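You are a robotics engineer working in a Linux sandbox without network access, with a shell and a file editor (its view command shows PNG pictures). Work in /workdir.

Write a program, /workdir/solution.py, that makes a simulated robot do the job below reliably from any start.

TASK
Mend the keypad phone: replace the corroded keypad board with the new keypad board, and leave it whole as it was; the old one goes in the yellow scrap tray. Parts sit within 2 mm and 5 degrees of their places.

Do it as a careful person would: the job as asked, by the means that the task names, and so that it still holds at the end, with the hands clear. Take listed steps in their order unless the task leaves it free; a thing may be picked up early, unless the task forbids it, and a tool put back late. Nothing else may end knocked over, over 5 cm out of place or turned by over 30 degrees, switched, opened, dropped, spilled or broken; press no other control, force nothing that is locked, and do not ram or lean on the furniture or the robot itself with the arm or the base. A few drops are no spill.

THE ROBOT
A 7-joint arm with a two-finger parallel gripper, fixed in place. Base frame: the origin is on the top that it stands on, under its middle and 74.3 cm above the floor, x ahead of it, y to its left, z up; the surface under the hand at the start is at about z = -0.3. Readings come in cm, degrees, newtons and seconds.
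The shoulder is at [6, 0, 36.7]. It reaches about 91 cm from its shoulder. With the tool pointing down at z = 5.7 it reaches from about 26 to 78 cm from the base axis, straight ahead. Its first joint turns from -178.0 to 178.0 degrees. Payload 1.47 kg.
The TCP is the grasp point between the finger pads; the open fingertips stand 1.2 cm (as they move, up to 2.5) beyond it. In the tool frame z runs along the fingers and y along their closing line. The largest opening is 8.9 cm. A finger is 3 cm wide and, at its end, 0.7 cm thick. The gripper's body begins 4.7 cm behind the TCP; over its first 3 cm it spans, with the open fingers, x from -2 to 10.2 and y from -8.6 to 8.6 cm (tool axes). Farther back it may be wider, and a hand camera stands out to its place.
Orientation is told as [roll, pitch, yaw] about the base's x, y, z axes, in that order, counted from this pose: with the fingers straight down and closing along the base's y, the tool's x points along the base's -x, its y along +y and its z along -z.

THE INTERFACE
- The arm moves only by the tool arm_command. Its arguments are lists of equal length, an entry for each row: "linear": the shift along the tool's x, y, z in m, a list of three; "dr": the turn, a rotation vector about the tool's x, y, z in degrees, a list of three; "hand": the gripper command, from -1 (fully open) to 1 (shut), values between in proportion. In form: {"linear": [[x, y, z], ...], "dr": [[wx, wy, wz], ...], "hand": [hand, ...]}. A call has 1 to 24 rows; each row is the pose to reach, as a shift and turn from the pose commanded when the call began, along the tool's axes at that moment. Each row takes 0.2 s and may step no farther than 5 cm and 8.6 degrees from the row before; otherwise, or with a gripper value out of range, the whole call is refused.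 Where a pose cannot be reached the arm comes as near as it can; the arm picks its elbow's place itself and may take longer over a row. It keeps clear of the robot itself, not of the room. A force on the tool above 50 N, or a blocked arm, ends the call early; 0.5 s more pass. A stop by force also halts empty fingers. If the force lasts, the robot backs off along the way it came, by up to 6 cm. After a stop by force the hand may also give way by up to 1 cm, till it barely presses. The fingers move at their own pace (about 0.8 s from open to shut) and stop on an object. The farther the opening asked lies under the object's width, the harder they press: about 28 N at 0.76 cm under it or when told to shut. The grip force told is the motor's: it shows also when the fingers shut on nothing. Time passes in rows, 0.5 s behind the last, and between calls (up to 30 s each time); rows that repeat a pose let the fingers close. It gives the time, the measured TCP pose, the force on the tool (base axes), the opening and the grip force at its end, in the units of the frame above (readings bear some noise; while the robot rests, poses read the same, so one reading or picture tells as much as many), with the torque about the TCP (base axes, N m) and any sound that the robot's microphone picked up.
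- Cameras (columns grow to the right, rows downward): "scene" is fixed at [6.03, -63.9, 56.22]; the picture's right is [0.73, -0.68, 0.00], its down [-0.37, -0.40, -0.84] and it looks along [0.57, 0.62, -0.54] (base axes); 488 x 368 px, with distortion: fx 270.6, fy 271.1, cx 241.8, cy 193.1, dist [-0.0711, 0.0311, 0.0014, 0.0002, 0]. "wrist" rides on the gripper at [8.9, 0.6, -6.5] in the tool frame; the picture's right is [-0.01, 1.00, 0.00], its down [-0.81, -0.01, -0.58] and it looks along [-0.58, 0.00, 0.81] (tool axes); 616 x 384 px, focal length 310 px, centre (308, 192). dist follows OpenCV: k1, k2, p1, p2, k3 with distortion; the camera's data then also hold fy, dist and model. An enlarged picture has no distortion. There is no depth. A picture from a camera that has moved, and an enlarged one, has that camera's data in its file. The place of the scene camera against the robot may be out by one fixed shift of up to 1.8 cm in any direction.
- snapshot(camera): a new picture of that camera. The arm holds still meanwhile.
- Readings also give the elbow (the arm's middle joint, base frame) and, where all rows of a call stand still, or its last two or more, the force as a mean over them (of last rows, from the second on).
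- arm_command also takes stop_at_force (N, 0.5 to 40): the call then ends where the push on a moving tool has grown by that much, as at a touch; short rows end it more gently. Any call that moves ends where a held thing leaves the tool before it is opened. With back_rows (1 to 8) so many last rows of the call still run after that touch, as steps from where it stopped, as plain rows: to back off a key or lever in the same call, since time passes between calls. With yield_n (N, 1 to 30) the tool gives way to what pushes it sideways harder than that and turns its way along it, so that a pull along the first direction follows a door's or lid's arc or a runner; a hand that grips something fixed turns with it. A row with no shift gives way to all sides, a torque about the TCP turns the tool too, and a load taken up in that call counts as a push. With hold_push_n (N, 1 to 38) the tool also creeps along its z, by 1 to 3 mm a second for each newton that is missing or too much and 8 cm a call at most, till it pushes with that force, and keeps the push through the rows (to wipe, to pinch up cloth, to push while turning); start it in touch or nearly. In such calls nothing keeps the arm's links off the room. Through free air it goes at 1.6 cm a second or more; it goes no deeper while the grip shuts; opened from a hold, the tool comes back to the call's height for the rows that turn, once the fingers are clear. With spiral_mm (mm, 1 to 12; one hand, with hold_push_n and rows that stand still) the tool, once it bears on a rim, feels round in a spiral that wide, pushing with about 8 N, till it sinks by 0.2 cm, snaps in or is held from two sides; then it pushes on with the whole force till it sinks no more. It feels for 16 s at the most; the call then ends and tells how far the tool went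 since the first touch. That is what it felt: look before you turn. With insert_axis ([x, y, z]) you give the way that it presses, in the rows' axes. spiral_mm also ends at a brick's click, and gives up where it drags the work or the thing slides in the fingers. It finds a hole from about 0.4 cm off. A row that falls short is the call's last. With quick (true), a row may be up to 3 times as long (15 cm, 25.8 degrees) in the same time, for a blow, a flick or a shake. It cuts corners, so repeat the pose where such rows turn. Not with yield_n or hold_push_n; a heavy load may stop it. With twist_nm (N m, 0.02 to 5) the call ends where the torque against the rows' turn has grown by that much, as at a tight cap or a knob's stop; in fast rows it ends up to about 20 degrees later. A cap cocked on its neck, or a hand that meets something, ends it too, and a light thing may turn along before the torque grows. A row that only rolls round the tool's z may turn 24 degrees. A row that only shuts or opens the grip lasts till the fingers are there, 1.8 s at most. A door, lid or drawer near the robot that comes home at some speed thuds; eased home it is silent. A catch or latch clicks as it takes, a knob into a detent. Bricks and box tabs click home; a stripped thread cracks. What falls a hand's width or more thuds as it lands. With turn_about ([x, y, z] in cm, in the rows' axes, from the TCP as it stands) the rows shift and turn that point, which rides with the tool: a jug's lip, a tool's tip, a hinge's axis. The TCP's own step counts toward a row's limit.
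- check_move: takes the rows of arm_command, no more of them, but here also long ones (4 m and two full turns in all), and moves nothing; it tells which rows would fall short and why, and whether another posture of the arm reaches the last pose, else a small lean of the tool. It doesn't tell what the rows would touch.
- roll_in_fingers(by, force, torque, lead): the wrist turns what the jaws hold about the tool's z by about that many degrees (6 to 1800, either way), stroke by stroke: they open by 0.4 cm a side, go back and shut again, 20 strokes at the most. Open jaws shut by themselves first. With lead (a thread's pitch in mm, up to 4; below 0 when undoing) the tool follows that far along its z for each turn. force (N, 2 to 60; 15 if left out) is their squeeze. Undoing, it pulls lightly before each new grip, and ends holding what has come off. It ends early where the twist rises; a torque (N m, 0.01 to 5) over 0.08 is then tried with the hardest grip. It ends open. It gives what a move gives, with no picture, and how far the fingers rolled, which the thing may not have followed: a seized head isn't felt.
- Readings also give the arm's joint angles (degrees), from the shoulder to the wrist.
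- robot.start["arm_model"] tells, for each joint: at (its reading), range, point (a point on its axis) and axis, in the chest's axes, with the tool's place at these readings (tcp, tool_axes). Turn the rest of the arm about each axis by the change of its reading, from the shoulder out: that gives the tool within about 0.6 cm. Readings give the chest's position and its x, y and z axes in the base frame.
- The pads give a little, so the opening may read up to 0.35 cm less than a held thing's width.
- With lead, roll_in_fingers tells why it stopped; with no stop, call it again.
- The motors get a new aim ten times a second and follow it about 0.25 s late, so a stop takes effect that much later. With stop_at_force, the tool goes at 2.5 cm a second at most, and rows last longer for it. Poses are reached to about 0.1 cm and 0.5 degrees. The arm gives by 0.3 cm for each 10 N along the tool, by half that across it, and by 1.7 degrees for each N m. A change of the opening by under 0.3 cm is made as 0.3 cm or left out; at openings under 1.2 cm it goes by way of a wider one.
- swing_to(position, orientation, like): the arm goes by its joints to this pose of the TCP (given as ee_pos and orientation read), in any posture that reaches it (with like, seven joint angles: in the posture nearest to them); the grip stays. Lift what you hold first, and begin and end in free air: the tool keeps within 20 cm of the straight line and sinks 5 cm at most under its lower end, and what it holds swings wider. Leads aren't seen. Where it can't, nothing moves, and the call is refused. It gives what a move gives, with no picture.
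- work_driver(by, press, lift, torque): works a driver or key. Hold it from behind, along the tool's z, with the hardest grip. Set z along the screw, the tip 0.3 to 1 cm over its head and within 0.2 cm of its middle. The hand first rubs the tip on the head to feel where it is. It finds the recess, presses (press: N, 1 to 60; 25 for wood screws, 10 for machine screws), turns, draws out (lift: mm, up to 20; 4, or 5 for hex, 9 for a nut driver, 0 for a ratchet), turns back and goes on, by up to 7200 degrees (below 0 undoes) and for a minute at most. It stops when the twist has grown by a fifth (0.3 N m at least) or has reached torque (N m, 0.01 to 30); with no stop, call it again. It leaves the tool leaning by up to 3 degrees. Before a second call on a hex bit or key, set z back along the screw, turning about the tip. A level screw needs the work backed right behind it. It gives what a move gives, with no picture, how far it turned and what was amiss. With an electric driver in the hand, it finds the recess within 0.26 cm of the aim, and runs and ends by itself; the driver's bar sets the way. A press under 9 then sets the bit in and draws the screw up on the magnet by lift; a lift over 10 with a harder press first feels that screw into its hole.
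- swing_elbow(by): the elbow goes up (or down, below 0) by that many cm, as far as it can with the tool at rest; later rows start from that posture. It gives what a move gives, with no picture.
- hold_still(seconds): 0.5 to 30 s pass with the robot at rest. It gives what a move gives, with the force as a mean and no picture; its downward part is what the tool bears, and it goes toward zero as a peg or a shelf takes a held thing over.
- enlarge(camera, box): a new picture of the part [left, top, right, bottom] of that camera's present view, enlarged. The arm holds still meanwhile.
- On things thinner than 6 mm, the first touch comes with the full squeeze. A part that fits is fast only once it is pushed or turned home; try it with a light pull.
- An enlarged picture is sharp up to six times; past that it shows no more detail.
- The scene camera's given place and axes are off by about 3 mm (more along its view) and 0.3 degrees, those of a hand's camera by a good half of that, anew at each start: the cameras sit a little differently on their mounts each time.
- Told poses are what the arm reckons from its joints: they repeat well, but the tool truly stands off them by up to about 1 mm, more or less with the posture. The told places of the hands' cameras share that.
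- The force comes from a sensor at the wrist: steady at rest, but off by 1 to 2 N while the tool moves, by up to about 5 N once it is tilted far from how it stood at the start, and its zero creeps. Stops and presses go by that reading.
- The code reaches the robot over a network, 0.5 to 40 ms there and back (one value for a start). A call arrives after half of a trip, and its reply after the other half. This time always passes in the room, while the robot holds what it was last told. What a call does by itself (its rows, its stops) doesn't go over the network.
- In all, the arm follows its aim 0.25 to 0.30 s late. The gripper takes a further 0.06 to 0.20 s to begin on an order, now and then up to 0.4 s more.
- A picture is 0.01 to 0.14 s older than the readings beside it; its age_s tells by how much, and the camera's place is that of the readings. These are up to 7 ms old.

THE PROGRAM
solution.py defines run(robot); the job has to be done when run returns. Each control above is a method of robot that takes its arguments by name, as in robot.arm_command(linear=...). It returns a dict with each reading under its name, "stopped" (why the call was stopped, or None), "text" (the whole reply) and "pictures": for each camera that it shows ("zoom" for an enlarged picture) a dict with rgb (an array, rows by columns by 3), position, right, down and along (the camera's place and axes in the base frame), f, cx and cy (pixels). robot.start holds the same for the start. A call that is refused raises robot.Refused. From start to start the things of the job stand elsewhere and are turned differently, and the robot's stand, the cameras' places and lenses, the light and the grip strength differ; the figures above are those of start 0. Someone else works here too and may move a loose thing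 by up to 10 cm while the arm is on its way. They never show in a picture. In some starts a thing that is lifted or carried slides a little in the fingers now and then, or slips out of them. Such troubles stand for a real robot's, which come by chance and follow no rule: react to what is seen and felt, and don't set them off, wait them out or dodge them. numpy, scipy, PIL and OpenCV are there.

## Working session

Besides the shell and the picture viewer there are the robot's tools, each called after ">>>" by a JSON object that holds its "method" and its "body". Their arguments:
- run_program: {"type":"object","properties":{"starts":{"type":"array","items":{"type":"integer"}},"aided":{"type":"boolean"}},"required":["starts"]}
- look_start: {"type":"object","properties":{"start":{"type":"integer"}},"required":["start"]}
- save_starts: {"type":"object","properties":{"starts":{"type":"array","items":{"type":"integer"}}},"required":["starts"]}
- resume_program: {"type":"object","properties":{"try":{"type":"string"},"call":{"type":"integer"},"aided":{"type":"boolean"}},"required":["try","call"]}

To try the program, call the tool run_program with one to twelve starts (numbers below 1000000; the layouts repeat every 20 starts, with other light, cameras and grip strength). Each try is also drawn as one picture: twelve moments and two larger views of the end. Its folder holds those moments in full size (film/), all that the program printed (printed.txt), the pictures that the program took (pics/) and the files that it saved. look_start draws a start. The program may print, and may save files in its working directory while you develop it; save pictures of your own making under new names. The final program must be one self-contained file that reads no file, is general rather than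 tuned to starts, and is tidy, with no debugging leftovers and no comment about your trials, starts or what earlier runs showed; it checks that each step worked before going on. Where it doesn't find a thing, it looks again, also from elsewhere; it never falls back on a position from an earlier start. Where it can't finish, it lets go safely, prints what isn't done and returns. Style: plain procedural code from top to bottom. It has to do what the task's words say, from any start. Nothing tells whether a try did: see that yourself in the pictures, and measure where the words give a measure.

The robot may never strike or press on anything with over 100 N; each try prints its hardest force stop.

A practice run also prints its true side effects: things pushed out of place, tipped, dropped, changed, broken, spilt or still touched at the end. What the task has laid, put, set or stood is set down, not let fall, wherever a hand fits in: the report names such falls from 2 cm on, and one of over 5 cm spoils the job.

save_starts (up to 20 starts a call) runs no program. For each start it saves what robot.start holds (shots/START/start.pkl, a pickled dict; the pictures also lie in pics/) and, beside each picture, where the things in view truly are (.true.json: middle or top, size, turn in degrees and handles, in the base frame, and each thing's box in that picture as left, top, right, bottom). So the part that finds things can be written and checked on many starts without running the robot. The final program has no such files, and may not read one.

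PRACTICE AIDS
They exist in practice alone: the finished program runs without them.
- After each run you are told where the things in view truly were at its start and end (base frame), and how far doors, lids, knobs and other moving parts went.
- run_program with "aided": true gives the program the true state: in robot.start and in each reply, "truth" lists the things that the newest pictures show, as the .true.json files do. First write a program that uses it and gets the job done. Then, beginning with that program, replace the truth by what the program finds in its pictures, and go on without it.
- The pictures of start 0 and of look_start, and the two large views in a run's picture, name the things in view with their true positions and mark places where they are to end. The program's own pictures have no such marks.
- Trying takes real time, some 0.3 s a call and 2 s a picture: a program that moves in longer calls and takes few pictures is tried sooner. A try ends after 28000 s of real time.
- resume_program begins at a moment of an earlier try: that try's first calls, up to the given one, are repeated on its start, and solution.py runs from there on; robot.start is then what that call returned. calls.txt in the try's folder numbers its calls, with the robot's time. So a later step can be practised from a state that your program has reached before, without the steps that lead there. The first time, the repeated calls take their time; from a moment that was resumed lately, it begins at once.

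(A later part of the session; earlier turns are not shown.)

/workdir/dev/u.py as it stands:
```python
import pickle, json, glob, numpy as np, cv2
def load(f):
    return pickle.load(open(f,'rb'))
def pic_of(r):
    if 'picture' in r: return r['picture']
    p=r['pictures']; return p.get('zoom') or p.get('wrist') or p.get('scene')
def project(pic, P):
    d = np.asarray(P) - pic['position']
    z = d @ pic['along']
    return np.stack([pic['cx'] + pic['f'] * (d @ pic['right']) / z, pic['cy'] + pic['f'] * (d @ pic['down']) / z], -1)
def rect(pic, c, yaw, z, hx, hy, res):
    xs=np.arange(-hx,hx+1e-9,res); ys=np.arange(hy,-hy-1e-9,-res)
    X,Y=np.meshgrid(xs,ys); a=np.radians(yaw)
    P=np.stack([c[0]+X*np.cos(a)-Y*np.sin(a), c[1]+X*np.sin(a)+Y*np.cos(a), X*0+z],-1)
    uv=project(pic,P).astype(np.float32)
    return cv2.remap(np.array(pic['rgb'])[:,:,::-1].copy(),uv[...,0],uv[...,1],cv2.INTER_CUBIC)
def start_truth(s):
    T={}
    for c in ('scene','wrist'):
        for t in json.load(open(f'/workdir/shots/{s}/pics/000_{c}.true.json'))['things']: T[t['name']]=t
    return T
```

```bash
cd /workdir; cat src/e_vision.py src/f_motion.py src/g_find.py
```

```text
# ---------------------------------------------------------------- matching models to pictures

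def project(view, points):
    local = apply(np.linalg.inv(view["camera"]), points)
    return view["centre"] + view["f"] * local[..., :2] / np.maximum(local[..., 2:], 0.5)


def camera_pose(picture):
    frame = pose(*picture["position"])
    axes = np.c_[picture["right"], picture["down"], picture["along"]]
    frame[:3, :3] = Rotation.from_matrix(axes).as_matrix()
    return frame


def make_view(picture, hand, gap, mount):
    """A picture with its camera's pose and a mask of what the fingers leave free."""
    rgb = np.asarray(picture["rgb"], np.float32)
    view = {"rgb": rgb, "smooth": cv2.GaussianBlur(rgb, (0, 0), 0.8),
            "camera": hand @ mount, "hand": hand, "f": picture["f"],
            "centre": np.array([picture["cx"], picture["cy"]]) - 0.5,
            "free": np.ones(rgb.shape[:2], np.float32)}
    tip = -tip_length(gap)
    for side in (-1, 1):
        for thick, low in ((0.8, tip - 0.05), (1.5, tip + 1.4), (4.0, tip + 3.0)):
            corners = [(x, side * (gap / 2 + y), z) for x in (-1.7, 1.7)
                       for y in (-0.04, thick) for z in (low, 4.0)]
            hull = cv2.convexHull(project(view, apply(hand, corners)).astype(np.int32))
            cv2.fillConvexPoly(view["free"], hull, 0.0)
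    view["free"][[0, 1, -2, -1], :] = view["free"][:, [0, 1, -2, -1]] = 0
    return view


def sample(image, pixels):
    pixels = pixels.astype(np.float32)
    return cv2.remap(image, pixels[..., 0], pixels[..., 1], cv2.INTER_LINEAR)


def plan_view(view, frame, half, cell):
    """The picture laid into a pose's x-y plane, rows along y, and where it is valid."""
    ticks = np.arange(-int(half / cell), int(half / cell) + 1) * cell
    x, y = np.meshgrid(ticks, ticks)
    pixels = project(view, apply(frame, np.stack([x, y, 0 * x], -1)))
    per_cell = cell * view["f"] / np.linalg.norm(view["camera"][:3, 3] - frame[:3, 3])
    image = cv2.GaussianBlur(view["rgb"], (0, 0), max(0.5, 0.35 * per_cell))
    return sample(image, pixels), sample(view["free"], pixels) > 0.99


def seen_edges(model, frame, view):
    """A model's edge points as this view shows them, and which of them are in sight."""
    eye = apply(np.linalg.inv(frame), view["camera"][:3, 3])
    points = model[:, :3].copy()
    towards = eye - points
    facing = (towards[:, :2] * model[:, 3:5]).sum(1) / np.abs(towards[:, 2])
    points[:, 2] -= np.where(facing > 0, model[:, 6], 0.0)
    return points, facing * np.sign(model[:, 7]) < np.abs(model[:, 7])


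def search(view, model, guess, reach, swing, cell, count=1):
    """The best matches of a model in the plane of a guess, within a reach and a turn."""
    top = np.median(model[:, 2])
    radius = np.hypot(model[:, 0], model[:, 1]).max() + 0.5
    rim = int(radius / cell) + 1
    plane = guess @ pose(z=top)
    image, valid = plan_view(view, plane, (rim + int(reach / cell) + 1.5) * cell, cell)
    image = cv2.GaussianBlur(image, (0, 0), 0.8)
    valid = cv2.erode(valid.astype(np.uint8), np.ones((5, 5), np.uint8)).astype(np.float32)
    gx, gy = (cv2.Sobel(image, cv2.CV_32F, a, 1 - a) / 8 for a in (1, 0))
    bx, by = (cv2.Sobel(image.max(2), cv2.CV_32F, a, 1 - a) / 8 for a in (1, 0))
    xx, yy, xy = (gx * gx).mean(2), (gy * gy).mean(2), (gx * gy).mean(2)
    signed = valid / np.sqrt(bx * bx + by * by + FAINT_EDGE ** 2)
    either = valid / (xx + yy + FAINT_EDGE ** 2)
    field = np.dstack([bx * signed, by * signed, (xx - yy) * either, 2 * xy * either])
    eye = apply(np.linalg.inv(plane), view["camera"][:3, 3])
    steps = int(np.ceil(swing / min(6.0, np.degrees(1.5 * cell / radius))))
    found = []
    for yaw in np.linspace(-swing, swing, 2 * steps + 1):
        turn = pose(yaw=yaw)
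        points, shown = seen_edges(model, guess @ turn, view)
        points = apply(turn, points[shown] - [0, 0, top])
        flat = eye[:2] + (points[:, :2] - eye[:2]) * eye[2] / (eye[2] - points[:, 2:])
        col, row = np.clip(np.round(flat / cell).astype(int) + rim, 0, 2 * rim).T
        nx, ny = (model[shown, 3:5] @ turn[:2, :2].T).T
        sign = model[shown, 5]
        marks = np.c_[-sign * nx, -sign * ny, (sign == 0) * (nx * nx - ny * ny),
                      (sign == 0) * 2 * nx * ny, np.ones(len(sign))]
        stamp = np.zeros((2 * rim + 1, 2 * rim + 1, 5), np.float32)
        np.add.at(stamp, (row, col), marks)
        in_sight = cv2.matchTemplate(valid, stamp[..., 4].copy(), cv2.TM_CCORR)
        score = cv2.matchTemplate(field, stamp[..., :4].copy(), cv2.TM_CCORR)
        score /= np.maximum(in_sight, 0.6 * len(sign))
        for _ in range(count):
            _, best, _, (u, v) = cv2.minMaxLoc(score)
            middle = (len(score) - 1) / 2
            found.append((best, guess @ pose((u - middle) * cell, (v - middle) * cell, 0, yaw)))
            cv2.circle(score, (u, v), 5, -1.0, -1)
    matches = []
    for best, frame in sorted(found, key=lambda match: -match[0]):
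        apart = (offset(other, frame) for _, other in matches)
        if all(np.hypot(*step[:2]) + abs(step[5]) * radius > 6 * cell for step in apart):
            matches.append((best, frame))
            if len(matches) == count:
                break
    return matches


def edge_errors(view, model, frame, window):
    """Look across each model edge, by up to a window, for the edge in the picture.

    Gives the model points in sight, how far off each is (cm, across the line of sight), how
    that changes as the point moves (base axes), and how clear its edge is (0 to 1).
    """
    points, shown = seen_edges(model, frame, view)
    world = apply(frame, points)
    pixels = project(view, world)
    shown &= sample(view["free"], pixels[None])[0] > 0.99
    if not shown.any():
        return np.zeros((0, 3)), np.zeros(0), np.zeros((0, 3)), np.zeros(0)
    model, points, world, pixels = model[shown], points[shown], world[shown], pixels[shown]
    slopes = np.stack([project(view, world + 1e-3 * axis) - pixels for axis in np.eye(3)], 2) * 1e3
    outward = np.einsum("nij,nj->ni", slopes, model[:, 3:5] @ frame[:3, :2].T)
    along = np.einsum("nij,nj->ni", slopes, (model[:, [4, 3]] * [-1, 1]) @ frame[:3, :2].T)
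    along /= np.linalg.norm(along, axis=1, keepdims=True)
    across = along[:, ::-1] * [1, -1]
    across *= np.sign((across * outward).sum(1, keepdims=True))
    per_cm = view["f"] / np.linalg.norm(world.mean(0) - view["camera"][:3, 3])
    half = max(2.0, window * per_cm)
    ticks = np.arange(-int(2 * half) - 3, int(2 * half) + 4) / 2
    lines = pixels[:, None] + ticks[:, None] * across[:, None]
    profile = np.mean([sample(view["smooth"], lines + shift * along[:, None])
                       for shift in np.linspace(-0.03, 0.03, 3) * per_cm], 0)
    change = profile[:, :-2] - profile[:, 2:]
    darker = profile[:, :-2].max(2) - profile[:, 2:].max(2)
    strength = np.sqrt((change ** 2).mean(2)) * (darker * model[:, 5:6] >= 0)
    before, middle, after = strength[:, :-2], strength[:, 1:-1], strength[:, 2:]
    ticks = ticks[2:-2]
    peaks = (middle > before) & (middle >= after) & (sample(view["free"], lines)[:, 2:-2] > 0.99)
    best = np.argmax(peaks * np.sqrt(middle) * np.exp(-0.7 * (ticks / half) ** 2), 1)
    at = np.arange(len(best)), best
    bend = np.minimum(before[at] - 2 * middle[at] + after[at], -1e-6)
    error = ticks[best] + np.clip(0.25 * (before[at] - after[at]) / bend, -0.25, 0.25)
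    clear = peaks[at] * np.clip(middle[at] / FAINT_EDGE - 0.4, 0, 1)
    return points, error / per_cm, np.einsum("ni,nij->nj", across, slopes) / per_cm, clear


def pose_slopes(points, slopes, frame):
    local = slopes @ frame[:3, :3]
    return np.c_[local, np.cross(points, local)]


def robust_step(slopes, errors, clear, window, drift, spread):
    """Least squares that discounts stray edges and holds on to a prior."""
    step = np.zeros(len(spread))
    for width in np.array([1.0, 0.6, 0.4, 0.3]) * window:
        weight = clear / (1 + ((errors - slopes @ step) / width) ** 2) ** 2 / window ** 2
        normal = slopes.T @ (slopes * weight[:, None]) + np.diag(spread ** -2.0)
        step = np.linalg.solve(normal, slopes.T @ (weight * errors) - drift / spread ** 2)
    return step


def fit(views, model, start, spread, window=0.15):
    """Refine a pose on one or more views; the score is the share of edges that are found."""
    spread = np.r_[spread[:3], np.radians(spread[3:])]
    frame = start
    for width in np.geomspace(window, TIGHT, 6):
        parts = [edge_errors(view, model, frame, width) for view in views]
        points, errors, slopes, clear = map(np.concatenate, zip(*parts))
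        slopes = pose_slopes(points, slopes, frame)
        step = robust_step(slopes, errors, clear, width, offset(start, frame), spread)
        frame = frame @ nudge(step)
    due = sum(seen_edges(model, frame, view)[1].sum() for view in views)
    hits = clear * np.exp(-((errors - slopes @ step) / (0.6 * TIGHT)) ** 2)
    return frame, hits.sum() / max(len(hits), 0.4 * due)


def calibrate(views, model, frame, scale, mount):
    """Solve for a thing's pose and size together with the camera's pose on the hand."""
    spread = np.array([5, 5, 5, 0.003, 0.003, 1, 0.2, 0.3, 0.3, 0.3, 0.006, 0.006, 0.006])
    correction = np.eye(4)
    own = [view["found"] for view in views]
    for width in np.geomspace(0.2, TIGHT, 8):
        rows = []
        for view, first in zip(views, own):
            view["camera"] = view["hand"] @ mount @ correction
            seen = frame if first is None else first
            points, errors, slopes, clear = edge_errors(view, scaled(model, scale), seen, width)
            world = apply(frame, points)
            errors = errors + ((apply(seen, points) - world) * slopes).sum(1)
            in_camera = apply(np.linalg.inv(view["camera"]), world)
            growth = (slopes * (world - frame[:3, 3])).sum(1) / scale
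            rows.append((np.c_[pose_slopes(points, slopes, frame), growth,
                               -pose_slopes(in_camera, slopes, view["camera"])], errors, clear))
        drift = np.r_[offset(level(frame), frame), scale - 1, offset(np.eye(4), correction)]
        width = width if own[0] is None else 0.6
        step = robust_step(*map(np.concatenate, zip(*rows)), width, drift, spread)
        frame, scale = frame @ nudge(step), scale + step[6]
        correction = correction @ nudge(step[7:])
        own = [None] * len(views)
    return frame, scale, mount @ correction


# ---------------------------------------------------------------- moving the arm

def hand_pose(reading):
    return pose(*reading["ee_pos"], *reading["orientation"][::-1])


def connect(robot):
    """All that is known of the arm: its commanded pose and opening, readings and camera."""
    hand = hand_pose(robot.start)
    arm = {"robot": robot, "aim": hand, "gap": robot.start["finger_gap"], "reading": robot.start,
           "load": None, "mount": relative(hand, camera_pose(robot.start["pictures"]["wrist"]))}
    arm["lens"] = look(arm)
    return arm


def bearing(frame):
    return np.degrees(np.arctan2(frame[1, 3], frame[0, 3] - SHOULDER_X))


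def wrist_angle(hand):
    """About where the last joint stands for this pose of the hand."""
    return wrap(bearing(hand) - angles(hand)[0] - 180.0)


def rows_for(arm, path):
    steps = np.array([offset(arm["aim"], frame) for frame in path])
    return {"linear": (steps[:, :3] @ TOOL_AXES / 100).tolist(),
            "dr": np.degrees(steps[:, 3:] @ TOOL_AXES).tolist(),
            "hand": [float(np.clip(1 - 2 * arm["gap"] / FULL_GAP, -1, 1))] * len(path)}


def in_reach(arm, path):
    return "fall short" not in arm["robot"].check_move(**rows_for(arm, path))["text"]


def follow(arm, path, **options):
    """Run through a list of poses; tells whether the last one was reached without a stop."""
    for first in range(0, len(path), 24):
        part = path[first:first + 24]
        reading = arm["reading"] = arm["robot"].arm_command(**rows_for(arm, part), **options)
        if "out of reach" in reading["text"]:
            brief(arm, 'REACH') #D
            arm["aim"] = hand_pose(reading)
            return False
        if reading["stopped"]:
            if 'asked' not in reading['text']: brief(arm, 'STOPPED') #D
            here = hand_pose(reading)
            near = min([arm["aim"]] + part, key=lambda frame: np.abs(frame - here).sum())
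            arm["aim"] = pose(*(here - near)[:3, 3]) @ near
            return False
        arm["aim"] = part[-1]
    return True


def glide(arm, target, step=3.0, **options):
    """Move in a line, easing in and out, and turn the way that the wrist's range allows."""
    start, end = (np.r_[frame[:3, 3], angles(frame)] for frame in (arm["aim"], target))
    change = end - start
    change[3] = (bearing(target) - wrist_angle(target)
                 - bearing(arm["aim"]) + wrist_angle(arm["aim"]))
    rows = max(np.linalg.norm(change[:3]) / step, np.linalg.norm(change[3:]) / 7.0)
    shares = (1 - np.cos(np.linspace(0, np.pi, int(np.pi / 2 * rows) + 2)[1:])) / 2
    return follow(arm, [pose(*(start + share * change)) for share in shares], **options)


def swing(arm, target):
    """Go by the joints, into the posture with the elbow up; in a line where that is refused."""
    try:
        arm["reading"] = arm["robot"].swing_to(
            position=target[:3, 3].tolist(), orientation=angles(target)[::-1].tolist(),
            like=[bearing(target), 0, 0, 110, 0, 60, wrist_angle(target)])
        arm["aim"] = target
    except arm["robot"].Refused:
        log('SWING REFUSED') #D
        glide(arm, target)


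def set_gap(arm, gap):
    arm["gap"] = gap
    aim = arm["aim"]
    for _ in range(3):
        if follow(arm, [aim] * 4):
            break


def rest(arm):
    arm["reading"] = arm["robot"].hold_still(seconds=0.5)


def settle(arm, target, across=0.03, height=0.05, lean=0.4, tries=30):
    """Hop on the spot until the hand, which lands a little differently each time, is in place."""
    unloaded = np.array(arm["reading"]["ft_force"])
    glide(arm, target, step=0.6)
    limits = np.r_[across, across, height, np.radians([lean, 0.5, 0.3])]
    for attempt in range(tries):
        miss = offset(hand_pose(arm["reading"]), target)
        touching = np.linalg.norm(arm["reading"]["ft_force"] - unloaded) > 2.5
        if touching or np.all(np.abs(miss) < limits * (1 + (attempt / tries) ** 2)):
            break
        better = target @ nudge(miss * [0.4, 0.4, 0.4, 0.25, 0.25, 0.25])
        follow(arm, [raised(better, 0.2), better, better])
        arm["aim"] = target


def touch(arm, depth, force=2.0):
    """Sink by up to this depth; tells whether the tool met something."""
    count = int(depth / 0.1) + 1
    path = [raised(arm["aim"], -depth * (row + 1) / count) for row in range(count)]
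    return not follow(arm, path, stop_at_force=force)


def look(arm, points=None):
    """A view from the hand camera at rest, enlarged on these points if any are given."""
    rest(arm)
    hand = hand_pose(arm["reading"])
    if points is None:
        picture = arm["robot"].snapshot(camera="wrist")["pictures"]["wrist"]
    else:
        lens = arm["lens"]
        size = np.array(lens["free"].shape[::-1])
        pixels = project(lens, apply(lens["hand"] @ np.linalg.inv(hand), points))
        half = size / 2 * np.clip(((np.ptp(pixels, axis=0) + 20) / size).max(), 1 / 6, 0.9)
        middle = np.clip((pixels.min(0) + pixels.max(0)) / 2, half, size - half)
        box = np.r_[middle - half, middle + half].round().astype(int).tolist()
        picture = arm["robot"].enlarge(camera="wrist", box=box)["pictures"]["zoom"]
    return make_view(picture, hand, arm["reading"]["finger_gap"], arm["mount"])


# ---------------------------------------------------------------- finding things

def corners(frame, size, margin=0.0):
    return apply(frame, [(x * (size[0] / 2 + margin), y * (size[1] / 2 + margin), z * size[2])
                         for x in (-1, 1) for y in (-1, 1) for z in (0, 1)])


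def extent(model):
    return np.abs(model[:, :3]).max(0) * [2, 2, 1]


def best_matches(view, models, guesses, reach, swing, cell, count=1):
    found = [(score, frame, model) for model in models for guess in guesses
             for score, frame in search(view, model, guess, reach, swing, cell, count)]
    return sorted(found, key=lambda match: -match[0])


def hunt(arm, name, models, guess, turn, least):
    """Search from high above, from one lookout after another; gives the pose and its model."""
    lookouts = [pose(SHOULDER_X, yaw=angle) @ pose(radius, 0, LOOKOUT_Z, 180, pitch)
                for angle, radius, pitch in LOOKOUTS]
    for lookout in lookouts:
        if np.abs(lookout - arm["aim"]).max() > 1:
            glide(arm, raised(arm["aim"], LOOKOUT_Z + 3 - arm["aim"][2, 3]))
            swing(arm, lookout)
        view = look(arm)
        under = pose(*view["camera"][:2, 3], guess[2, 3], angles(guess)[0])
        middling = models[len(models) // 2]
        for rough, frame, _ in best_matches(view, [middling], [under], 32, turn, 0.25, 3):
            if "phone" in arm and np.linalg.norm((frame - arm["phone"])[:2, 3]) < 6:
                continue
            close = look(arm, corners(frame, extent(middling), 2.5))
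            score, frame, model = best_matches(close, models, [frame], 1.2, 5, 0.08)[0]
            log('hunt', name, round(rough, 2), round(score, 2), P(frame)[:4]) #D
            if score > least:
                return frame, model
    raise RuntimeError(f"the {name} was not found")


def facing(*frames):
    """No turn, or a half turn of the hand where the wrist's range calls for it at these poses."""
    return min(pose(), pose(yaw=180),
               key=lambda turn: max(162, *(abs(wrist_angle(frame @ turn)) for frame in frames)))


def camera_outward(frame):
    """The pose, turned by half where that brings the hand's camera to the far side."""
    return min(frame, frame @ pose(yaw=180), key=lambda hand: abs(wrist_angle(hand)))


def travel(arm, target, step=3.0):
    """Go up, across and carefully down to a pose; tells whether it was reached."""
    phone = arm["phone"]
    if arm["aim"][2, 3] > phone[2, 3] + 22:
        above = pose(*phone[:2, 3], arm["aim"][2, 3], bearing(phone) + 180)
        swing(arm, above)
        glide(arm, level(above, phone[2, 3] + 14))
    if np.linalg.norm((target - arm["aim"])[:2, 3]) > 1 or tilt(relative(arm["aim"], target)) > 15:
        for end in (arm["aim"], target):
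            leg = raised(end, max(0, phone[2, 3] + CRUISE - end[2, 3]))
            if np.abs(leg - arm["aim"]).max() > 0.01 and not glide(arm, leg, step):
                return False
    return np.abs(target - arm["aim"]).max() < 0.01 or glide(arm, target, 0.8, stop_at_force=6)


def find_phone(arm):
    """Find the phone, and learn from it the size of the parts and how the camera is mounted."""
    sizes = [scaled(shell_model(), size) for size in np.linspace(0.91, 1.09, 7)]
    arm["phone"], model = hunt(arm, "phone", sizes, pose(z=1.8), 180, 0.78)
    scale = extent(model)[0] / extent(shell_model())[0]
    rough = arm["phone"]
    hands = [rough @ pose(yaw=90 * quarter) for quarter in range(4)]
    views = []
    for index, hand in enumerate(sorted(hands, key=wrist_angle)):
        hand = hand @ pose(yaw=wrist_angle(hand) - np.clip(wrist_angle(hand), -140, 140))
        for height in (16, 7) if index % 2 == 0 else (7, 16):
            travel(arm, raised(hand, height))
            view = look(arm, corners(rough, extent(model), 0.5 if views else 2.0))
            guesses = [raised(rough, z) for z in ((0,) if views else np.linspace(-1.5, 1.5, 7))]
            _, found, model = best_matches(view, [model], guesses, 1.5, 4, 0.07)[0]
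            rough, score = fit([view], model, found, [1, 1, 1, 0.5, 0.5, 10])
            log('cal', round(score, 2), P(rough)) #D
            view["found"] = rough
            if score > 0.5:
                views.append(view)
    if len(views) < 5:
        raise RuntimeError("the phone could not be measured")
    phone, arm["scale"], mount = calibrate(views, shell_model(), level(rough), scale, arm["mount"])
    arm["phone"] = level(phone)
    error = feel_shell(arm) - phone[2, 3]
    log('CAL', P(phone), arm["scale"], P(relative(arm["mount"], mount)), 'touch', error) #D
    arm["mount"] = raised(mount, error)
    arm["phone"] = raised(arm["phone"], error)


def over_shell(arm):
    """Bring the fingertips just over the shell's two long edges, clear of the keys and window."""
    set_gap(arm, 3.3 * arm["scale"])
    top = PARTS["front shell"]["size"][2] * arm["scale"] + tip_length(arm["gap"])
    hand = arm["phone"] @ pose(x=-0.7 * arm["scale"], z=top) @ facing(arm["phone"])
    travel(arm, raised(hand, 1.2))
    return top


def feel_shell(arm):
    """The height of the foot of the shell on the phone, by a light touch on its top."""
    top = over_shell(arm)
    if not touch(arm, 2.2):
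        raise RuntimeError("the shell was not felt where it was seen")
    rest(arm)
    brief(arm, 'felt') #D
    height = arm["reading"]["ee_pos"][2] - top
    glide(arm, raised(arm["aim"], 2))
    return height


def find_mat(arm):
    """The pose of the tops of the spare mat's rests, and how the mat is stretched."""
    sizes = np.linspace(0.925, 1.075, 5)
    models = [scaled(mat_model(), x, y) for x in sizes for y in sizes]
    mat, model = hunt(arm, "spare mat", models, raised(arm["phone"], -0.93 * arm["scale"]), 12, 0.6)
    return mat, np.r_[extent(model)[:2] / extent(mat_model())[:2], 1]


def table_top(arm):
    return raised(arm["phone"], -2.1 * arm["scale"])


def find_tray(arm):
    """The pose of the scrap tray's floor."""
    model = scaled(tray_model(), arm["scale"])
    return raised(hunt(arm, "scrap tray", [model], table_top(arm), 90, 0.78)[0], 0.4)


def find_new_board(arm):
    """Find the board that lies outside the phone and has clean contacts."""
    model = scaled(np.vstack([board_model(), contacts_model()]), arm["scale"])
    return hunt(arm, "new board", [model], raised(arm["phone"], -arm["scale"]), 180, 0.68)[0]
```

```bash
cd /workdir; cat src/h_handle.py src/i_run.py
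```

```text
# ---------------------------------------------------------------- looking at parts

def parts_in(phone, scale):
    """The table of parts at the size that they have here, each at its seat in the phone."""
    parts = {}
    for name, part in PARTS.items():
        seat = phone @ pose(part["seat"][0] * scale, 0, part["seat"][1] * scale)
        parts[name] = dict(part, name=name, model=scaled(part["model"], scale), seat=seat, at=seat,
                           width=part["width"] * scale, size=np.multiply(part["size"], scale))
    parts["dome sheet"]["perch"] = parts["display"]["seat"] @ pose(0.7, 0, 0.35 * scale)
    return parts


def apart(part, frame, other):
    """How far the corners of a part lie apart at two poses, sideways and in height."""
    change = corners(relative(frame, other), part["size"]) - corners(pose(), part["size"])
    return np.hypot(change[:, 0], change[:, 1]).max(), np.abs(change[:, 2]).max()


def measure(views, part, guess, reach, bows=(0,), others=()):
    """A part's pose near a guess, and its score. What the views cannot tell is kept as guessed."""
    cell = 0.03 if part["size"][0] < 6 else 0.05
    matches = [(*fit(views, model, frame, PARALLEL if views[1:] else IN_PLANE), model)
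               for model in (bowed(part["model"], bow) for bow in bows)
               for _, frame in search(views[-1], model, guess, reach, 8, cell, 3)]
    matches.sort(key=lambda match: -match[1])
    plain, plain_score, model = matches[0]
    starts = [(model, frame) for frame, _, model in matches[:3]] + [(model, at) for at in others]
    free, free_score = max((fit(views, *start, FREE) for start in starts), key=lambda got: got[1])
    log('  measure', part['name'], len(views), P(relative(guess, plain))[:4], round(plain_score, 2), 'free', P(relative(guess, free)), round(free_score, 2), 'bow', round((model - part['model']).max(), 2)) #D
    differs = max(apart(part, plain, free)) > 0.1 or tilt(relative(plain, free)) > 4.5
    if differs and free_score > plain_score + (0.06 if part["size"][0] > 2 else 0.12):
        return free, free_score
    return plain, plain_score


def inspect(arm, part, guess):
    """Look closely, from three places, at where a part is thought to lie."""
    tag(part['name'].split()[-1] + '_insp') #D
    over = level(guess, max(guess[2, 3] + 5.5, arm["phone"][2, 3] + CRUISE)) @ facing(guess)
    inward = -np.sign(relative(arm["phone"], over)[1, 3] + 3)
    aside = pose(*(5 * inward * arm["phone"][:3, 1])) @ over
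    views = []
    for hand in (over, aside, over @ pose(x=4)):
        travel(arm, hand)
        views.append(look(arm, corners(guess, part["size"], 0.8)))
    return measure(views, part, level(guess), 0.8, others=[guess])


def glance(arm, part, guess):
    """A part's pose and score near a guess, as seen from where the hand is."""
    return measure([look(arm, corners(guess, part["size"], 0.8))], part, guess, 0.5)


def in_hand(arm, part, held):
    """How a part sits between the jaws, given how it should; None if it is not seen there."""
    places = (hand_pose(arm["reading"]) @ held, part["at"])
    view = look(arm, np.vstack([corners(place, part["size"], 0.6) for place in places]))
    bows = np.arange(0, 0.43, 0.06) if part["soft"] else (0,)
    frame, score = measure([view], part, view["hand"] @ held, 0.5, bows)
    left_below = fit([view], part["model"], part["at"], IN_PLANE)[1]
    log('   below', round(left_below, 2)) #D
    if score < max(part["seen"], 1.25 * left_below) or not jaws_fit(arm, part):
        return None
    seen = relative(view["hand"], frame)
    yaw, pitch, _ = angles(seen)
    return pose(seen[0, 3], 0, seen[2, 3], 180 * round(yaw / 180), pitch)


def candidates(arm, part, slopes):
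    """The likeliest poses of a part within 12 cm of its last place, as seen from high above."""
    length = part["size"].max()
    tiles = int(np.clip(4 - length / 3, 1, 3))
    ticks = (2 * np.arange(tiles) + 1) * 12 / tiles - 12
    leans = [pose(yaw=way) @ pose(pitch=slope) @ pose(yaw=-way)
             for slope in slopes for way in range(0, 360, 45 if slope else 360)]
    heights = np.linspace(0.2, 2.8, 5 - tiles) if slopes == [0] else (1.0, 2.2)
    found = []
    for x in ticks:
        for y in ticks:
            tile = level(part["at"], table_top(arm)[2, 3]) @ pose(x, y)
            view = look(arm, corners(tile, (length, length, 2), 12 / tiles))
            planes = [raised(tile, height) @ lean for height in heights for lean in leans]
            found += best_matches(view, [part["model"]], planes, 12 / tiles + 0.3,
                                  180 if length > 2 else 90, 0.025 + 0.012 * length, 2)
    taken = [other["at"] for other in arm["parts"].values()
             if other is not part and other["width"] == part["width"]]
    frames = []
    for score, frame, _ in sorted(found, key=lambda match: -match[0]):
        new = all(apart(part, frame, other)[0] > 1.0 for other in frames)
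        if len(frames) < 4 and new and all(distance(frame, other) > 2.5 for other in taken):
            log('  candidate', round(score, 2), P(frame)) #D
            frames.append(frame)
    return frames


def triangulate(arm, part, frames):
    """Refine poses seen from here by a second look from aside; the best comes first."""
    sights = []
    for hand in (arm["aim"], pose(*(-7 * arm["phone"][:3, 1])) @ arm["aim"]):
        travel(arm, hand)
        sights.append([look(arm, corners(frame, part["size"], 1.2)) for frame in frames])
    found = []
    for frame, *views in zip(frames, *sights):
        ray = (views[0]["camera"] - frame)[:3, 3]
        starts = [fit(views, part["model"], pose(*(ray * rise / ray[2])) @ frame, FREE, 0.35)[0]
                  for rise in np.linspace(-2.5, 2.5, 9)]
        found.append(max((fit(views, part["model"], start, FREE) for start in starts),
                         key=lambda got: got[1]))
        log('  triangulated', P(found[-1][0]), round(found[-1][1], 2)) #D
    return sorted(found, key=lambda got: -got[1])


def seek(arm, part):
    """Look round, from several places, for a part that has been moved or has fallen."""
    x, y = relative(arm["phone"], part["at"])[:2, 3]
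    over = camera_outward(arm["phone"] @ pose(x, min(y, 2), 20))
    for back, slopes in ((4, [0]), (4, [0, 15]), (10, [0]), (0, [8, 30]), (10, [20, 45])):
        tag(part['name'].split()[-1] + '_seek') #D
        travel(arm, over @ pose(x=-back))
        set_gap(arm, FULL_GAP)
        for guess, rough in triangulate(arm, part, candidates(arm, part, slopes)):
            if rough > 0.7 * part["seen"] and abs(guess[2, 3] - arm["phone"][2, 3]) < 3:
                frame, score = inspect(arm, part, guess)
                if score > part["seen"] + 0.1:
                    return frame
    raise RuntimeError(f"the {part['name']} was not found")


def locate(arm, part):
    """Bring a part's pose up to date."""
    frame, score = inspect(arm, part, part["at"])
    log('LOCATE', part['name'], P(relative(part['at'], frame)), round(score, 2)); show_truth(part['name'].split()[-1]) #D
    least = part["seen"]
    if score > 0.6 * least and apart(part, frame, part["at"])[0] > 0.5:
        frame, score = inspect(arm, part, frame)
        least += 0.1
    if score < least:
        frame = seek(arm, part)
        log('SOUGHT', part['name'], P(frame)); show_truth(part['name'].split()[-1]) #D
    if tilt(frame) < 1 and abs(frame[2, 3] - part["at"][2, 3]) < 0.15:
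        frame = raised(frame, (part["at"][2, 3] - frame[2, 3]) / 2)
    part["at"] = frame


# ---------------------------------------------------------------- moving parts

def jaws_fit(arm, part):
    """Whether the opening and the grip force are those of a hold on this part."""
    spare = arm["reading"]["finger_gap"] - part["width"]
    if part["soft"]:
        return -0.2 < spare < 0.08 and arm["reading"]["grasp_force"] < 8
    return abs(spare) < 0.1


def behind_corner(part, pitch):
    """The hand's pose at this pitch, from the lower corners of the fingertips on a part."""
    corner = FINGER_WIDTH / 2 * np.sign(pitch)
    return pose(pitch=pitch) @ pose(-corner, 0, tip_length(part["width"]))


def plan_bite(arm, part, frame, goal):
    """The hand's pose for a bite at a part's edges, leaning as steeply as the arm's reach allows.

    The pads are rounded at their ends; the more they lean, the sharper are their lower corners.
    """
    for share in (1, 0.85, 0.7, 0.5, 0.25):
        hand = camera_outward(frame @ pose(z=0.1)) @ behind_corner(part, share * part["lean"])
        ends = [hand, goal @ relative(frame, hand)]
        if in_reach(arm, [raised(end, height) for end in ends for height in (2, 0)]):
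            break
    log('   lean', share) #D
    return hand


def plan_grip(arm, part, goal, misses):
    """Where the hand grips a part as it lies, whether that is a bite, and where it then goes.

    A part that lies astray is tried in another way after each miss. A grip that does not suit
    the goal takes the part to a place where it can be gripped anew.
    """
    frame = part["at"]
    near = [place for place in ("seat", "rest", "perch")
            if place in part and distance(frame, part[place]) < 1.2]
    flat = frame[2, 3] < table_top(arm)[2, 3] + 0.75 and tilt(frame) < 3
    grip = part["grips"][0 if "seat" in near else 1 if near or flat == misses % 2 else 2]
    if grip is None:
        goal = "perch" if "perch" in part else goal
        frame = level(frame, part["seat"][2, 3]) if near else frame
        return plan_bite(arm, part, frame, part[goal]), True, goal
    x, height, pitch = grip
    side = 0 if near else (0, 1, -1)[misses // 2 % 3]
    if side:
        x, pitch, goal = side * 0.3 * part["size"][0], side * abs(pitch), "rest"
    hand = frame @ pose(x, 0, height) @ behind_corner(part, pitch) @ facing(frame, part[goal])
    return hand @ pose(yaw=180 * (angles(hand)[1] < -22)), False, goal


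def aim_bite(arm, part, hand):
    """Centre a bite by another look with the hand leaning, and set its depth by a touch."""
    seen, score = glance(arm, part, part["at"])
    if score > part["seen"] and distance(seen, part["at"]) < 0.3:
        shift = pose(*(seen - part["at"])[:2, 3])
        hand, part["at"] = shift @ hand, shift @ part["at"]
    set_gap(arm, 1.0)
    glide(arm, raised(hand, 1.0), 0.4)
    touch(arm, 1.5)
    rest(arm)
    longer = (tip_length(1.0) - tip_length(part["width"])) * hand[2, 2]
    top = arm["reading"]["ee_pos"][2] - longer - hand[2, 3]
    log('   top', round(top, 3)) #D
    glide(arm, raised(hand, 1.5), 0.4)
    return raised(hand, np.clip(top, -0.2, 0.2) - BITE_DEPTH)


def rehearse_grip(arm, wide, narrow):
    """The jaws stop in steps that shift at each full opening: find steps that suit a soft part."""
    for attempt in range(30):
        set_gap(arm, wide)
        set_gap(arm, narrow)
        if abs(arm["reading"]["finger_gap"] - narrow) < 0.018 + 0.002 * attempt:
            break
        set_gap(arm, FULL_GAP - 0.13 * (attempt % 15))
    log('  rehearsed', attempt, round(narrow, 3), arm["reading"]["finger_gap"]) #D


def let_go(arm, depth=0.0):
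    """Lower what is held by up to this depth until it lands, open the jaws and rise."""
    if depth > 0:
        touch(arm, depth, 1.5)
    set_gap(arm, arm["load"]["width"] + 0.45)
    arm["load"] = None
    glide(arm, raised(arm["aim"], 1.5), 0.4)


def lift_off_pins(arm):
    """Raise a gripped part a little; tells whether the board and its display stayed down."""
    display = arm["parts"]["display"]
    before, first_score = glance(arm, display, display["at"])
    for _ in range(2):
        glide(arm, raised(arm["aim"], 0.33), 0.1)
        if first_score > 0.6:
            after, score = glance(arm, display, before)
            if score < 0.7 * first_score or apart(display, before, after)[1] > 0.15:
                log('  BOARD CAME UP'); show_truth('keypad board') #D
                return False
    return True


def pick(arm, part, hand, bite, misses):
    """Grip a part and lift it clear; gives its pose in the hand, or None if that failed."""
    tag(part['name'].split()[-1] + '_pick') #D
    wide, narrow = part["width"] + part["room"], part["width"] - part["squeeze"]
    if not travel(arm, raised(hand, 1.5)):
        return None
    if bite:
        hand = aim_bite(arm, part, hand)
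    hand = raised(hand, (0, -0.02, 0.02)[misses % 3])
    if part["soft"]:
        rehearse_grip(arm, wide, narrow)
    set_gap(arm, wide + 0.03 * abs(angles(hand)[2]))
    settle(arm, raised(hand, 1.0), 0.05, 0.1)
    if touch(arm, 0.9, 4.0):
        brief(arm, 'BLOCKED') #D
        glide(arm, raised(hand, 1.5), 0.4)
        return None
    settle(arm, hand, 0.025, 0.02, 0.25)
    log('   miss', P(relative(hand, hand_pose(arm['reading']))), arm['reading']['joint angles']) #D
    set_gap(arm, narrow)
    arm["load"] = part
    brief(arm, f"grip {part['width'] - arm['reading']['finger_gap']:.3f} {arm['reading']['ee_pos'][2] - hand[2, 3]:.3f}") #D
    held = relative(hand_pose(arm["reading"]), part["at"])
    on_pins = part["soft"] and distance(part["seat"], part["at"]) < 1
    binds = on_pins and bite and arm["reading"]["grasp_force"] > 0.75 + 0.2 * misses
    if jaws_fit(arm, part) and not binds and (not on_pins or lift_off_pins(arm)):
        glide(arm, raised(hand, 1.1), 0.2)
        held = in_hand(arm, part, held)
        brief(arm, 'up'); show_truth(part['name'].split()[-1]) #D
        if held is not None and not (on_pins and tilt(hand @ held) > 8.5):
            return held
    log('  PICK FAILED', part['name'], 'bite' * bite, 'binds' * bool(binds)) #D
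    let_go(arm, arm["aim"][2, 3] - hand[2, 3])
    return None


def put(arm, part, held, goal):
    """Set a held part down and let it go. In its seat, feel about until it goes all the way."""
    tag(part['name'].split()[-1] + '_put') #D
    target, hover = part[goal], part["depth"] + 0.15
    for shift in FEELS:
        if not travel(arm, raised(target @ np.linalg.inv(held), hover + 0.4), 1.5):
            log('  CARRY STOPPED'); show_truth(part['name'].split()[-1]) #D
            slipped = "left the tool" in arm["reading"]["text"]
            carried = hand_pose(arm["reading"]) @ held
            part["at"] = level(carried, table_top(arm)[2, 3] + 0.4)
            if not slipped or in_hand(arm, part, held) is None:
                return let_go(arm, 0 if slipped else carried[2, 3] - table_top(arm)[2, 3])
            continue
        part["at"] = target
        seen = in_hand(arm, part, held)
        held = held if seen is None else seen
        if seen is None: log('  UNSEEN'); show_truth(part['name'].split()[-1]) #D
        above = raised(target @ pose(*shift) @ np.linalg.inv(held), hover)
        settle(arm, above, 0.1 if goal == "rest" else 0.02)
        log('   hover', P(relative(target, hand_pose(arm['reading']) @ held)), arm['reading']['joint angles']) #D
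        touch(arm, hover + part["sink"], 1.5)
        brief(arm, 'down') #D
        rest(arm)
        height = relative(target, hand_pose(arm["reading"]) @ held)[2, 3]
        log('   at', P(relative(target, hand_pose(arm["reading"]) @ held))) #D
        if seen is None or goal != "seat" or height < part["depth"] / 2 or not jaws_fit(arm, part):
            break
    return let_go(arm)


def lies_at(part, goal):
    sideways, height = apart(part, part[goal], part["at"])
    if goal == "seat":
        turn = np.degrees(np.linalg.norm(offset(part["seat"], part["at"])[3:]))
        return sideways < 0.15 and height < part["proud"] and turn < 4
    return sideways < part["slack"] and height < 0.5


def transfer(arm, part, goal):
    """Move a part to its seat or its rest, trying again until it is seen to lie there."""
    checkpoint(arm, part['name'] + '_' + goal) #D
    misses = 0
    for attempt in range(TRIES):
        if part["soft"] and attempt % 4 == 3:
            seat_board(arm)
        locate(arm, part)
        log('TRANSFER', part['name'], goal, attempt, P(relative(part[goal], part["at"])), lies_at(part, goal)) #D
        if lies_at(part, goal):
            return
        hand, bite, stop = plan_grip(arm, part, goal, misses)
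        held = pick(arm, part, hand, bite, misses)
        misses = misses + 1 if held is None else 0
        if held is not None:
            put(arm, part, held, stop)
    raise RuntimeError(f"the {part['name']} could not be put in its place")


def seat_board(arm):
    """See to it that the board lies in its seat, and take the seats on it from how it lies."""
    board = arm["board"]
    transfer(arm, board, "seat")
    for name in ON_BOARD:
        x, z = np.subtract(PARTS[name]["seat"], BOARD["seat"]) * arm["scale"]
        arm["parts"][name]["seat"] = level(board["at"]) @ pose(x, 0, z)


# ---------------------------------------------------------------- the job

def survey(arm):
    """Find the phone, the spare mat, the scrap tray and the new board."""
    find_phone(arm)
    parts = arm["parts"] = parts_in(arm["phone"], arm["scale"])
    arm["mat"], arm["stretch"] = find_mat(arm)
    parts["old board"]["rest"] = find_tray(arm)
    parts["new board"]["at"] = parts["new board"]["rest"] = find_new_board(arm)


def take_apart(arm):
    """Lay the front shell and all that sits on the old board on the spare mat."""
    parts = arm["parts"]
    arm["board"] = parts["old board"]
    for name in ["front shell"] + ON_BOARD[::-1]:
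        if name in arm.get('skip', ()): continue #D
        parts[name]["rest"] = arm["mat"] @ pose(*(parts[name]["spare"] * arm["stretch"]))
        transfer(arm, parts[name], "rest")
        arm["mat"] = level(arm["mat"], parts["front shell"]["at"][2, 3])


def scrap_board(arm):
    """Lay the old board in the tray, and again if the tray has been moved meanwhile."""
    board = arm["parts"]["old board"]
    for _ in range(5):
        board["rest"] = find_tray(arm)
        if lies_at(board, "rest"):
            return
        transfer(arm, board, "rest")
    raise RuntimeError("the old board is not in the scrap tray")


def rebuild(arm):
    """Seat the new board and the parts on it, then check those that still show once more."""
    arm["board"] = arm["parts"]["new board"]
    for name in ON_BOARD:
        seat_board(arm)
        transfer(arm, arm["parts"][name], "seat")
    seat_board(arm)
    for name in ("earpiece", "display", "keymat"):
        transfer(arm, arm["parts"][name], "seat")


def close_shell(arm):
    """Put the shell on and press it, harder each time, until it stands as low as at the start."""
    shell = arm["parts"]["front shell"]
    transfer(arm, shell, "seat")
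    checkpoint(arm, 'press') #D
    for force in (12, 20, 28, 35, 40, 40):
        over_shell(arm)
        touch(arm, 2.2, 2.0)
        touch(arm, 2.2, force)
        brief(arm, 'press') #D
        glide(arm, raised(arm["aim"], 2.5), 0.4)
        proud = feel_shell(arm) - arm["phone"][2, 3]
        locate(arm, shell)
        log('SHELL', force, proud, P(relative(shell['seat'], shell['at']))) #D
        if proud < 0.06 and max(apart(shell, shell["seat"], shell["at"])) < 0.15:
            return
    raise RuntimeError("the front shell did not snap shut")


def run(robot):
    steps = [("find the things", survey), ("take the phone apart", take_apart),
             ("scrap the old board", scrap_board), ("rebuild it on the new board", rebuild),
             ("close the shell", close_shell)]
    arm = connect(robot)
    if '_STATE' in globals(): arm, steps = restore(robot), steps[_STATE['_step']:] #D
    try:
        while steps:
            _N['step'] = 5 - len(steps) #D
            steps[0][1](arm)
            steps.pop(0)
        print("The phone is mended and the corroded board is in the scrap tray.")
    except (RuntimeError, robot.Refused) as problem:
        print(f"Stopped: {problem}. Not done: {', '.join(name for name, _ in steps)}.")
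        if arm["load"]:
            let_go(arm, arm["aim"][2, 3] - tip_length(arm["gap"]) - table_top(arm)[2, 3])
    glide(arm, raised(arm["aim"], min(15, LOOKOUT_Z - arm["aim"][2, 3])))
```

```bash
cd /workdir; cat dev/t14.py; echo ------; cat dev/t13.py; echo -----; cat dev/v.py; echo -----; cat dev/wrap.py dev/tail.py; cat dev/S
```

```text
from v import *
import pickle
S=pickle.load(open(sorted(glob.glob('/workdir/runs/042_start1/state_keymat_seat*'))[0],'rb'))
m=scaled(board_model(),S['scale']); f0=S['_poses']['new board']['at']
ims=[]
for ids in ((108,109,110),(130,131,132)):
    vs=[V(f'042_start1/{i}_*')[0] for i in ids]
    f,q=fit(vs,m,f0,IN_PLANE,.06); print(P(relative(f0,f)),q)
    ims+=[cv2.resize(draw(v,[(m,f)],2),None,fx=.5,fy=.5,interpolation=cv2.INTER_AREA)[:,100:520] for v in vs]
mont(ims,3)
------
from v import *
ims=[]
for run,ids,c in (('042_start4',(179,180,181,182,187),(33.4,22.2,-.1)),('042_start16',(101,102,103,104,109),(41.7,-2.3,.1)),('042_start4',(119,120,121),(27.7,20.8,.3))):
    for i in ids:
        v=V(f'{run}/{i}_*')[0]; p=project(v,np.array(c)); k=v['f']/np.linalg.norm(v['camera'][:3,3]-c)
        s=270/(3*k); M=np.array([[s,0,135-s*p[0]],[0,s,135-s*p[1]]])
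        im=cv2.warpAffine(v['rgb'].astype(np.uint8)[:,:,::-1],M,(270,270),flags=cv2.INTER_CUBIC); cv2.putText(im,f'{i} {k:.0f}',(3,14),0,.5,(255,0,255),1); ims.append(im)
mont(ims,5)
-----
import sys; sys.path.insert(0,'/workdir/dev')
from u import load, pic_of, glob
for f in sorted(glob.glob('/workdir/src/*.py')): exec(compile(open(f).read(),f,'exec'))
np.set_printoptions(precision=3,suppress=True,linewidth=150)
def V(pat, corr=None):
    out=[]
    for f in sorted(glob.glob('/workdir/runs/'+pat+'.pkl')):
        r=load(f); v=make_view(r['picture'],r['hand'],r['gap'],r['mount'] if 'mount' in r else relative(r['hand'],camera_pose(r['picture']))@r['correction']); v['name']=f.split('/')[-1][:-4]; v['r']=r; out.append(v)
    return out
def P(f): return np.r_[f[:3,3],angles(f)]
def draw(view, items, k=2):
    im=cv2.resize((view['rgb']*(0.6+0.4*view['free'][...,None])+40*(1-view['free'][...,None])).astype(np.uint8)[:,:,::-1],None,fx=k,fy=k,interpolation=cv2.INTER_CUBIC)
    for model,frame in items:
        pts,err,sl,cl=edge_errors(view,model,frame,TIGHT)
        for p,e,c in zip(project(view,apply(frame,pts)),err,cl):
            cv2.circle(im,tuple(np.round((p+.5)*k-.5).astype(int)),1 if k<2 else 2,(255,120,0) if abs(e)<.02 and c>.3 else (255,0,255),-1)
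    cv2.putText(im,view.get('name',''),(3,14),0,.5,(255,0,255),1)
    return im
def grid(view, frame, hx, hy, cell, s=1):
    im,_=plan_view(view,frame,max(hx,hy)*s,cell*s); n=len(im)//2; im=im.astype(np.uint8)[:,:,::-1].copy(); o=im.copy()
    for t in np.arange(-20,20,.5):
        k=int(round(n+t/cell)); col=(255,255,0) if t%1==0 else (255,0,255)
        cv2.line(o,(k,0),(k,2*n),col,1); cv2.line(o,(0,k),(2*n,k),col,1)
    im=cv2.addWeighted(im,.7,o,.3,0); a,b=int(hx/cell),int(hy/cell)
    return im[n-b:n+b,n-a:n+a]
def mont(ims,cols,f='/workdir/pics/m.png'):
    h=max(i.shape[0] for i in ims); w=max(i.shape[1] for i in ims); M=np.zeros(((len(ims)+cols-1)//cols*h,cols*w,3),np.uint8)
    for k,i in enumerate(ims): M[k//cols*h:k//cols*h+i.shape[0],k%cols*w:k%cols*w+i.shape[1]]=i
    cv2.imwrite(f,M)
def refine(groups, fn, par, fixed=(), iters=10, w0=.12, spread=(1,1,1,.2,.2,10)):
    """groups: list of [views, frame, scale]; fn(**par)->model"""
    names=[k for k in par if k not in fixed]; par=dict(par); p0=dict(par); n=len(names)
    st=[g[1] for g in groups]
    for w in np.r_[np.geomspace(w0,TIGHT,iters),TIGHT,TIGHT]:
        M=fn(**par); dM=[fn(**{**par,k:par[k]+1e-7}) for k in names]; rows=[]
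        for gi,(vs,f,s) in enumerate(groups):
            for v in vs:
                pts,err,sl,cl=edge_errors(v,scaled(M,s),f,w)
                allp,sh=seen_edges(scaled(M,s),f,v); sh&=sample(v['free'],project(v,apply(f,allp))[None])[0]>.99
                J=np.zeros((len(err),n+6*len(groups)))
                for j,m in enumerate(dM):
                    if m.shape!=M.shape: continue
                    d=(seen_edges(scaled(m,s),f,v)[0]-allp)[sh]/1e-7
                    J[:,j]=((d@f[:3,:3].T)*sl).sum(1)
                J[:,n+6*gi:n+6*gi+6]=pose_slopes(pts,sl,f); rows.append((J,err,cl))
        sp=np.r_[np.full(n,.3),np.tile(np.r_[spread[:3],np.radians(spread[3:])],len(groups))]
        dr=np.r_[[par[k]-p0[k] for k in names],np.concatenate([offset(a,g[1]) for a,g in zip(st,groups)])]
        step=robust_step(*map(np.concatenate,zip(*rows)),w,dr,sp)
        for j,k in enumerate(names): par[k]+=step[j]
        for gi,g in enumerate(groups): g[1]=g[1]@nudge(step[n+6*gi:n+6*gi+6])
    print(', '.join(f'{k}={v:.3f}' for k,v in par.items()))
    for vs,f,s in groups:
        print(' pose',P(f))
        for v in vs:
            f2,q=fit([v],scaled(fn(**par),s),f,[1,1,.001,.01,.01,10],.06); print('   ',v['name'],P(relative(f,f2))[[0,1,3]],round(q,2))
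    return par
log=lambda *a:None
tag=log
-----


# ================================================================ development wrapper
import pickle as _pickle
np.set_printoptions(precision=3, suppress=True, linewidth=170)
_N = {'n': 0, 'tag': 'x', 'calls': 0, 'truth': {}}
def P(f): return np.r_[f[:3, 3], angles(f)]
def tag(t): _N['tag'] = t
def log(*a):
    with open('log.txt', 'a') as f: print(f"[{_N['calls']}|{_N['n']}]", *a, file=f)
def brief(arm, t=''):
    r = arm['reading']
    extra = [l[:50] for l in r['text'].split('\n') if l.split(':')[0] not in ('t','ee_pos','orientation','ft_force','torque','finger_gap','grasp_force','joint angles','elbow','chest position','chest axes',"joints allow a turn about the tool's z of", 'mean force', 'stops so far')]
    log(t, r['ee_pos'], r['orientation'], 'F', r['ft_force'], 'gap', r['finger_gap'], 'grip', r['grasp_force'], extra)
_make_view = make_view
def make_view(picture, hand, gap, mount):
    _N['n'] += 1
    _pickle.dump(dict(picture=picture, hand=hand, gap=gap, mount=mount, truth=dict(_N['truth']), call=_N['calls']), open(f"{_N['n']:03d}_{_N['tag']}.pkl", 'wb'))
    return _make_view(picture, hand, gap, mount)
class _Spy:
    def __init__(self, robot):
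        self._r = robot; self._note(robot.start)
    def _note(self, r):
        if isinstance(r, dict) and r.get('truth'):
            t = r['truth']; t = t.get('things', t) if isinstance(t, dict) else t
            _N['truth'].update({x['name']: x for x in t})
    def __getattr__(self, k):
        v = getattr(self._r, k)
        if k in ('start', 'Refused'): return v
        def call(**kw):
            r = v(**kw); _N['calls'] += 1; self._note(r); return r
        return call
def true_pose(name):
    t = _N['truth'][name]; return t
def show_truth(*words):
    for k, t in _N['truth'].items():
        if any(w in k for w in words) and 'mat' not in k.split() and 'speaker' not in k: log('   TRUE', *t.values())
def checkpoint(arm, name):
    st = {k: v for k, v in arm.items() if k not in ('robot', 'lens', 'reading', 'parts', 'board', 'load')}
    st.update(_poses={k: {q: p[q] for q in ('at', 'seat', 'rest') if q in p} for k, p in arm['parts'].items()}, _calls=_N['calls'], _step=_N['step'], _board=arm['board']['name'], _name=name)
    _pickle.dump(st, open(f"state_{name.replace(' ','_')}_{_N['calls']}.st", 'wb'))
def restore(robot):
    _N['calls'] = _STATE['_calls']
    arm = connect(robot); arm.update(_STATE); arm['parts'] = parts_in(arm['phone'], arm['scale'])
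    for k, f in _STATE['_poses'].items(): arm['parts'][k].update(f)
    arm['board'] = arm['parts'][_STATE['_board']]
    arm['skip'] = [k for k, p in arm['parts'].items() if 'rest' in p and not _STATE['_name'].startswith(k)]
    return arm


_run = run
def run(robot):
    if '_STATE' in globals(): robot.start['pictures'] = robot.snapshot(camera='wrist')['pictures']
    _run(_Spy(robot))
#!/usr/bin/env python
"""S RUNPREFIX : one line per run"""
import sys,glob,re,collections
for d in sorted(glob.glob(f'/workdir/runs/{sys.argv[1]}*'),key=lambda d:(d.split('_')[0],int(d.split('start')[-1]))):
    L=open(d+'/log.txt').read().split('\n'); seq=[]
    for l in L:
        m=re.search(r'TRANSFER (\w+) ?\w* (seat|rest) (\d+) .*(True|False)',l)
        if m and m[4]=='True' and m[3]!='0': seq.append(f'{m[1][:4]}{">" if m[2]=="rest" else "<"}{m[3]}')
        for k,s in (('CARRY STOPPED','SLIP'),('SOUGHT','SOUGHT'),('CAME UP','UP'),('BLOCKED','BLK'),('UNSEEN','UNSEEN'),('REACH','REACH'),('binds','b')):
            if k in l: seq.append(s)
        if 'SHELL' in l: seq.append('P'+l.split()[2]+':%.2f'%float(l.split()[3]))
    print(d.split('/')[-1],' '.join(seq),'|',open(d+'/printed.txt').read().strip().split('\n')[-1][:44])
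```

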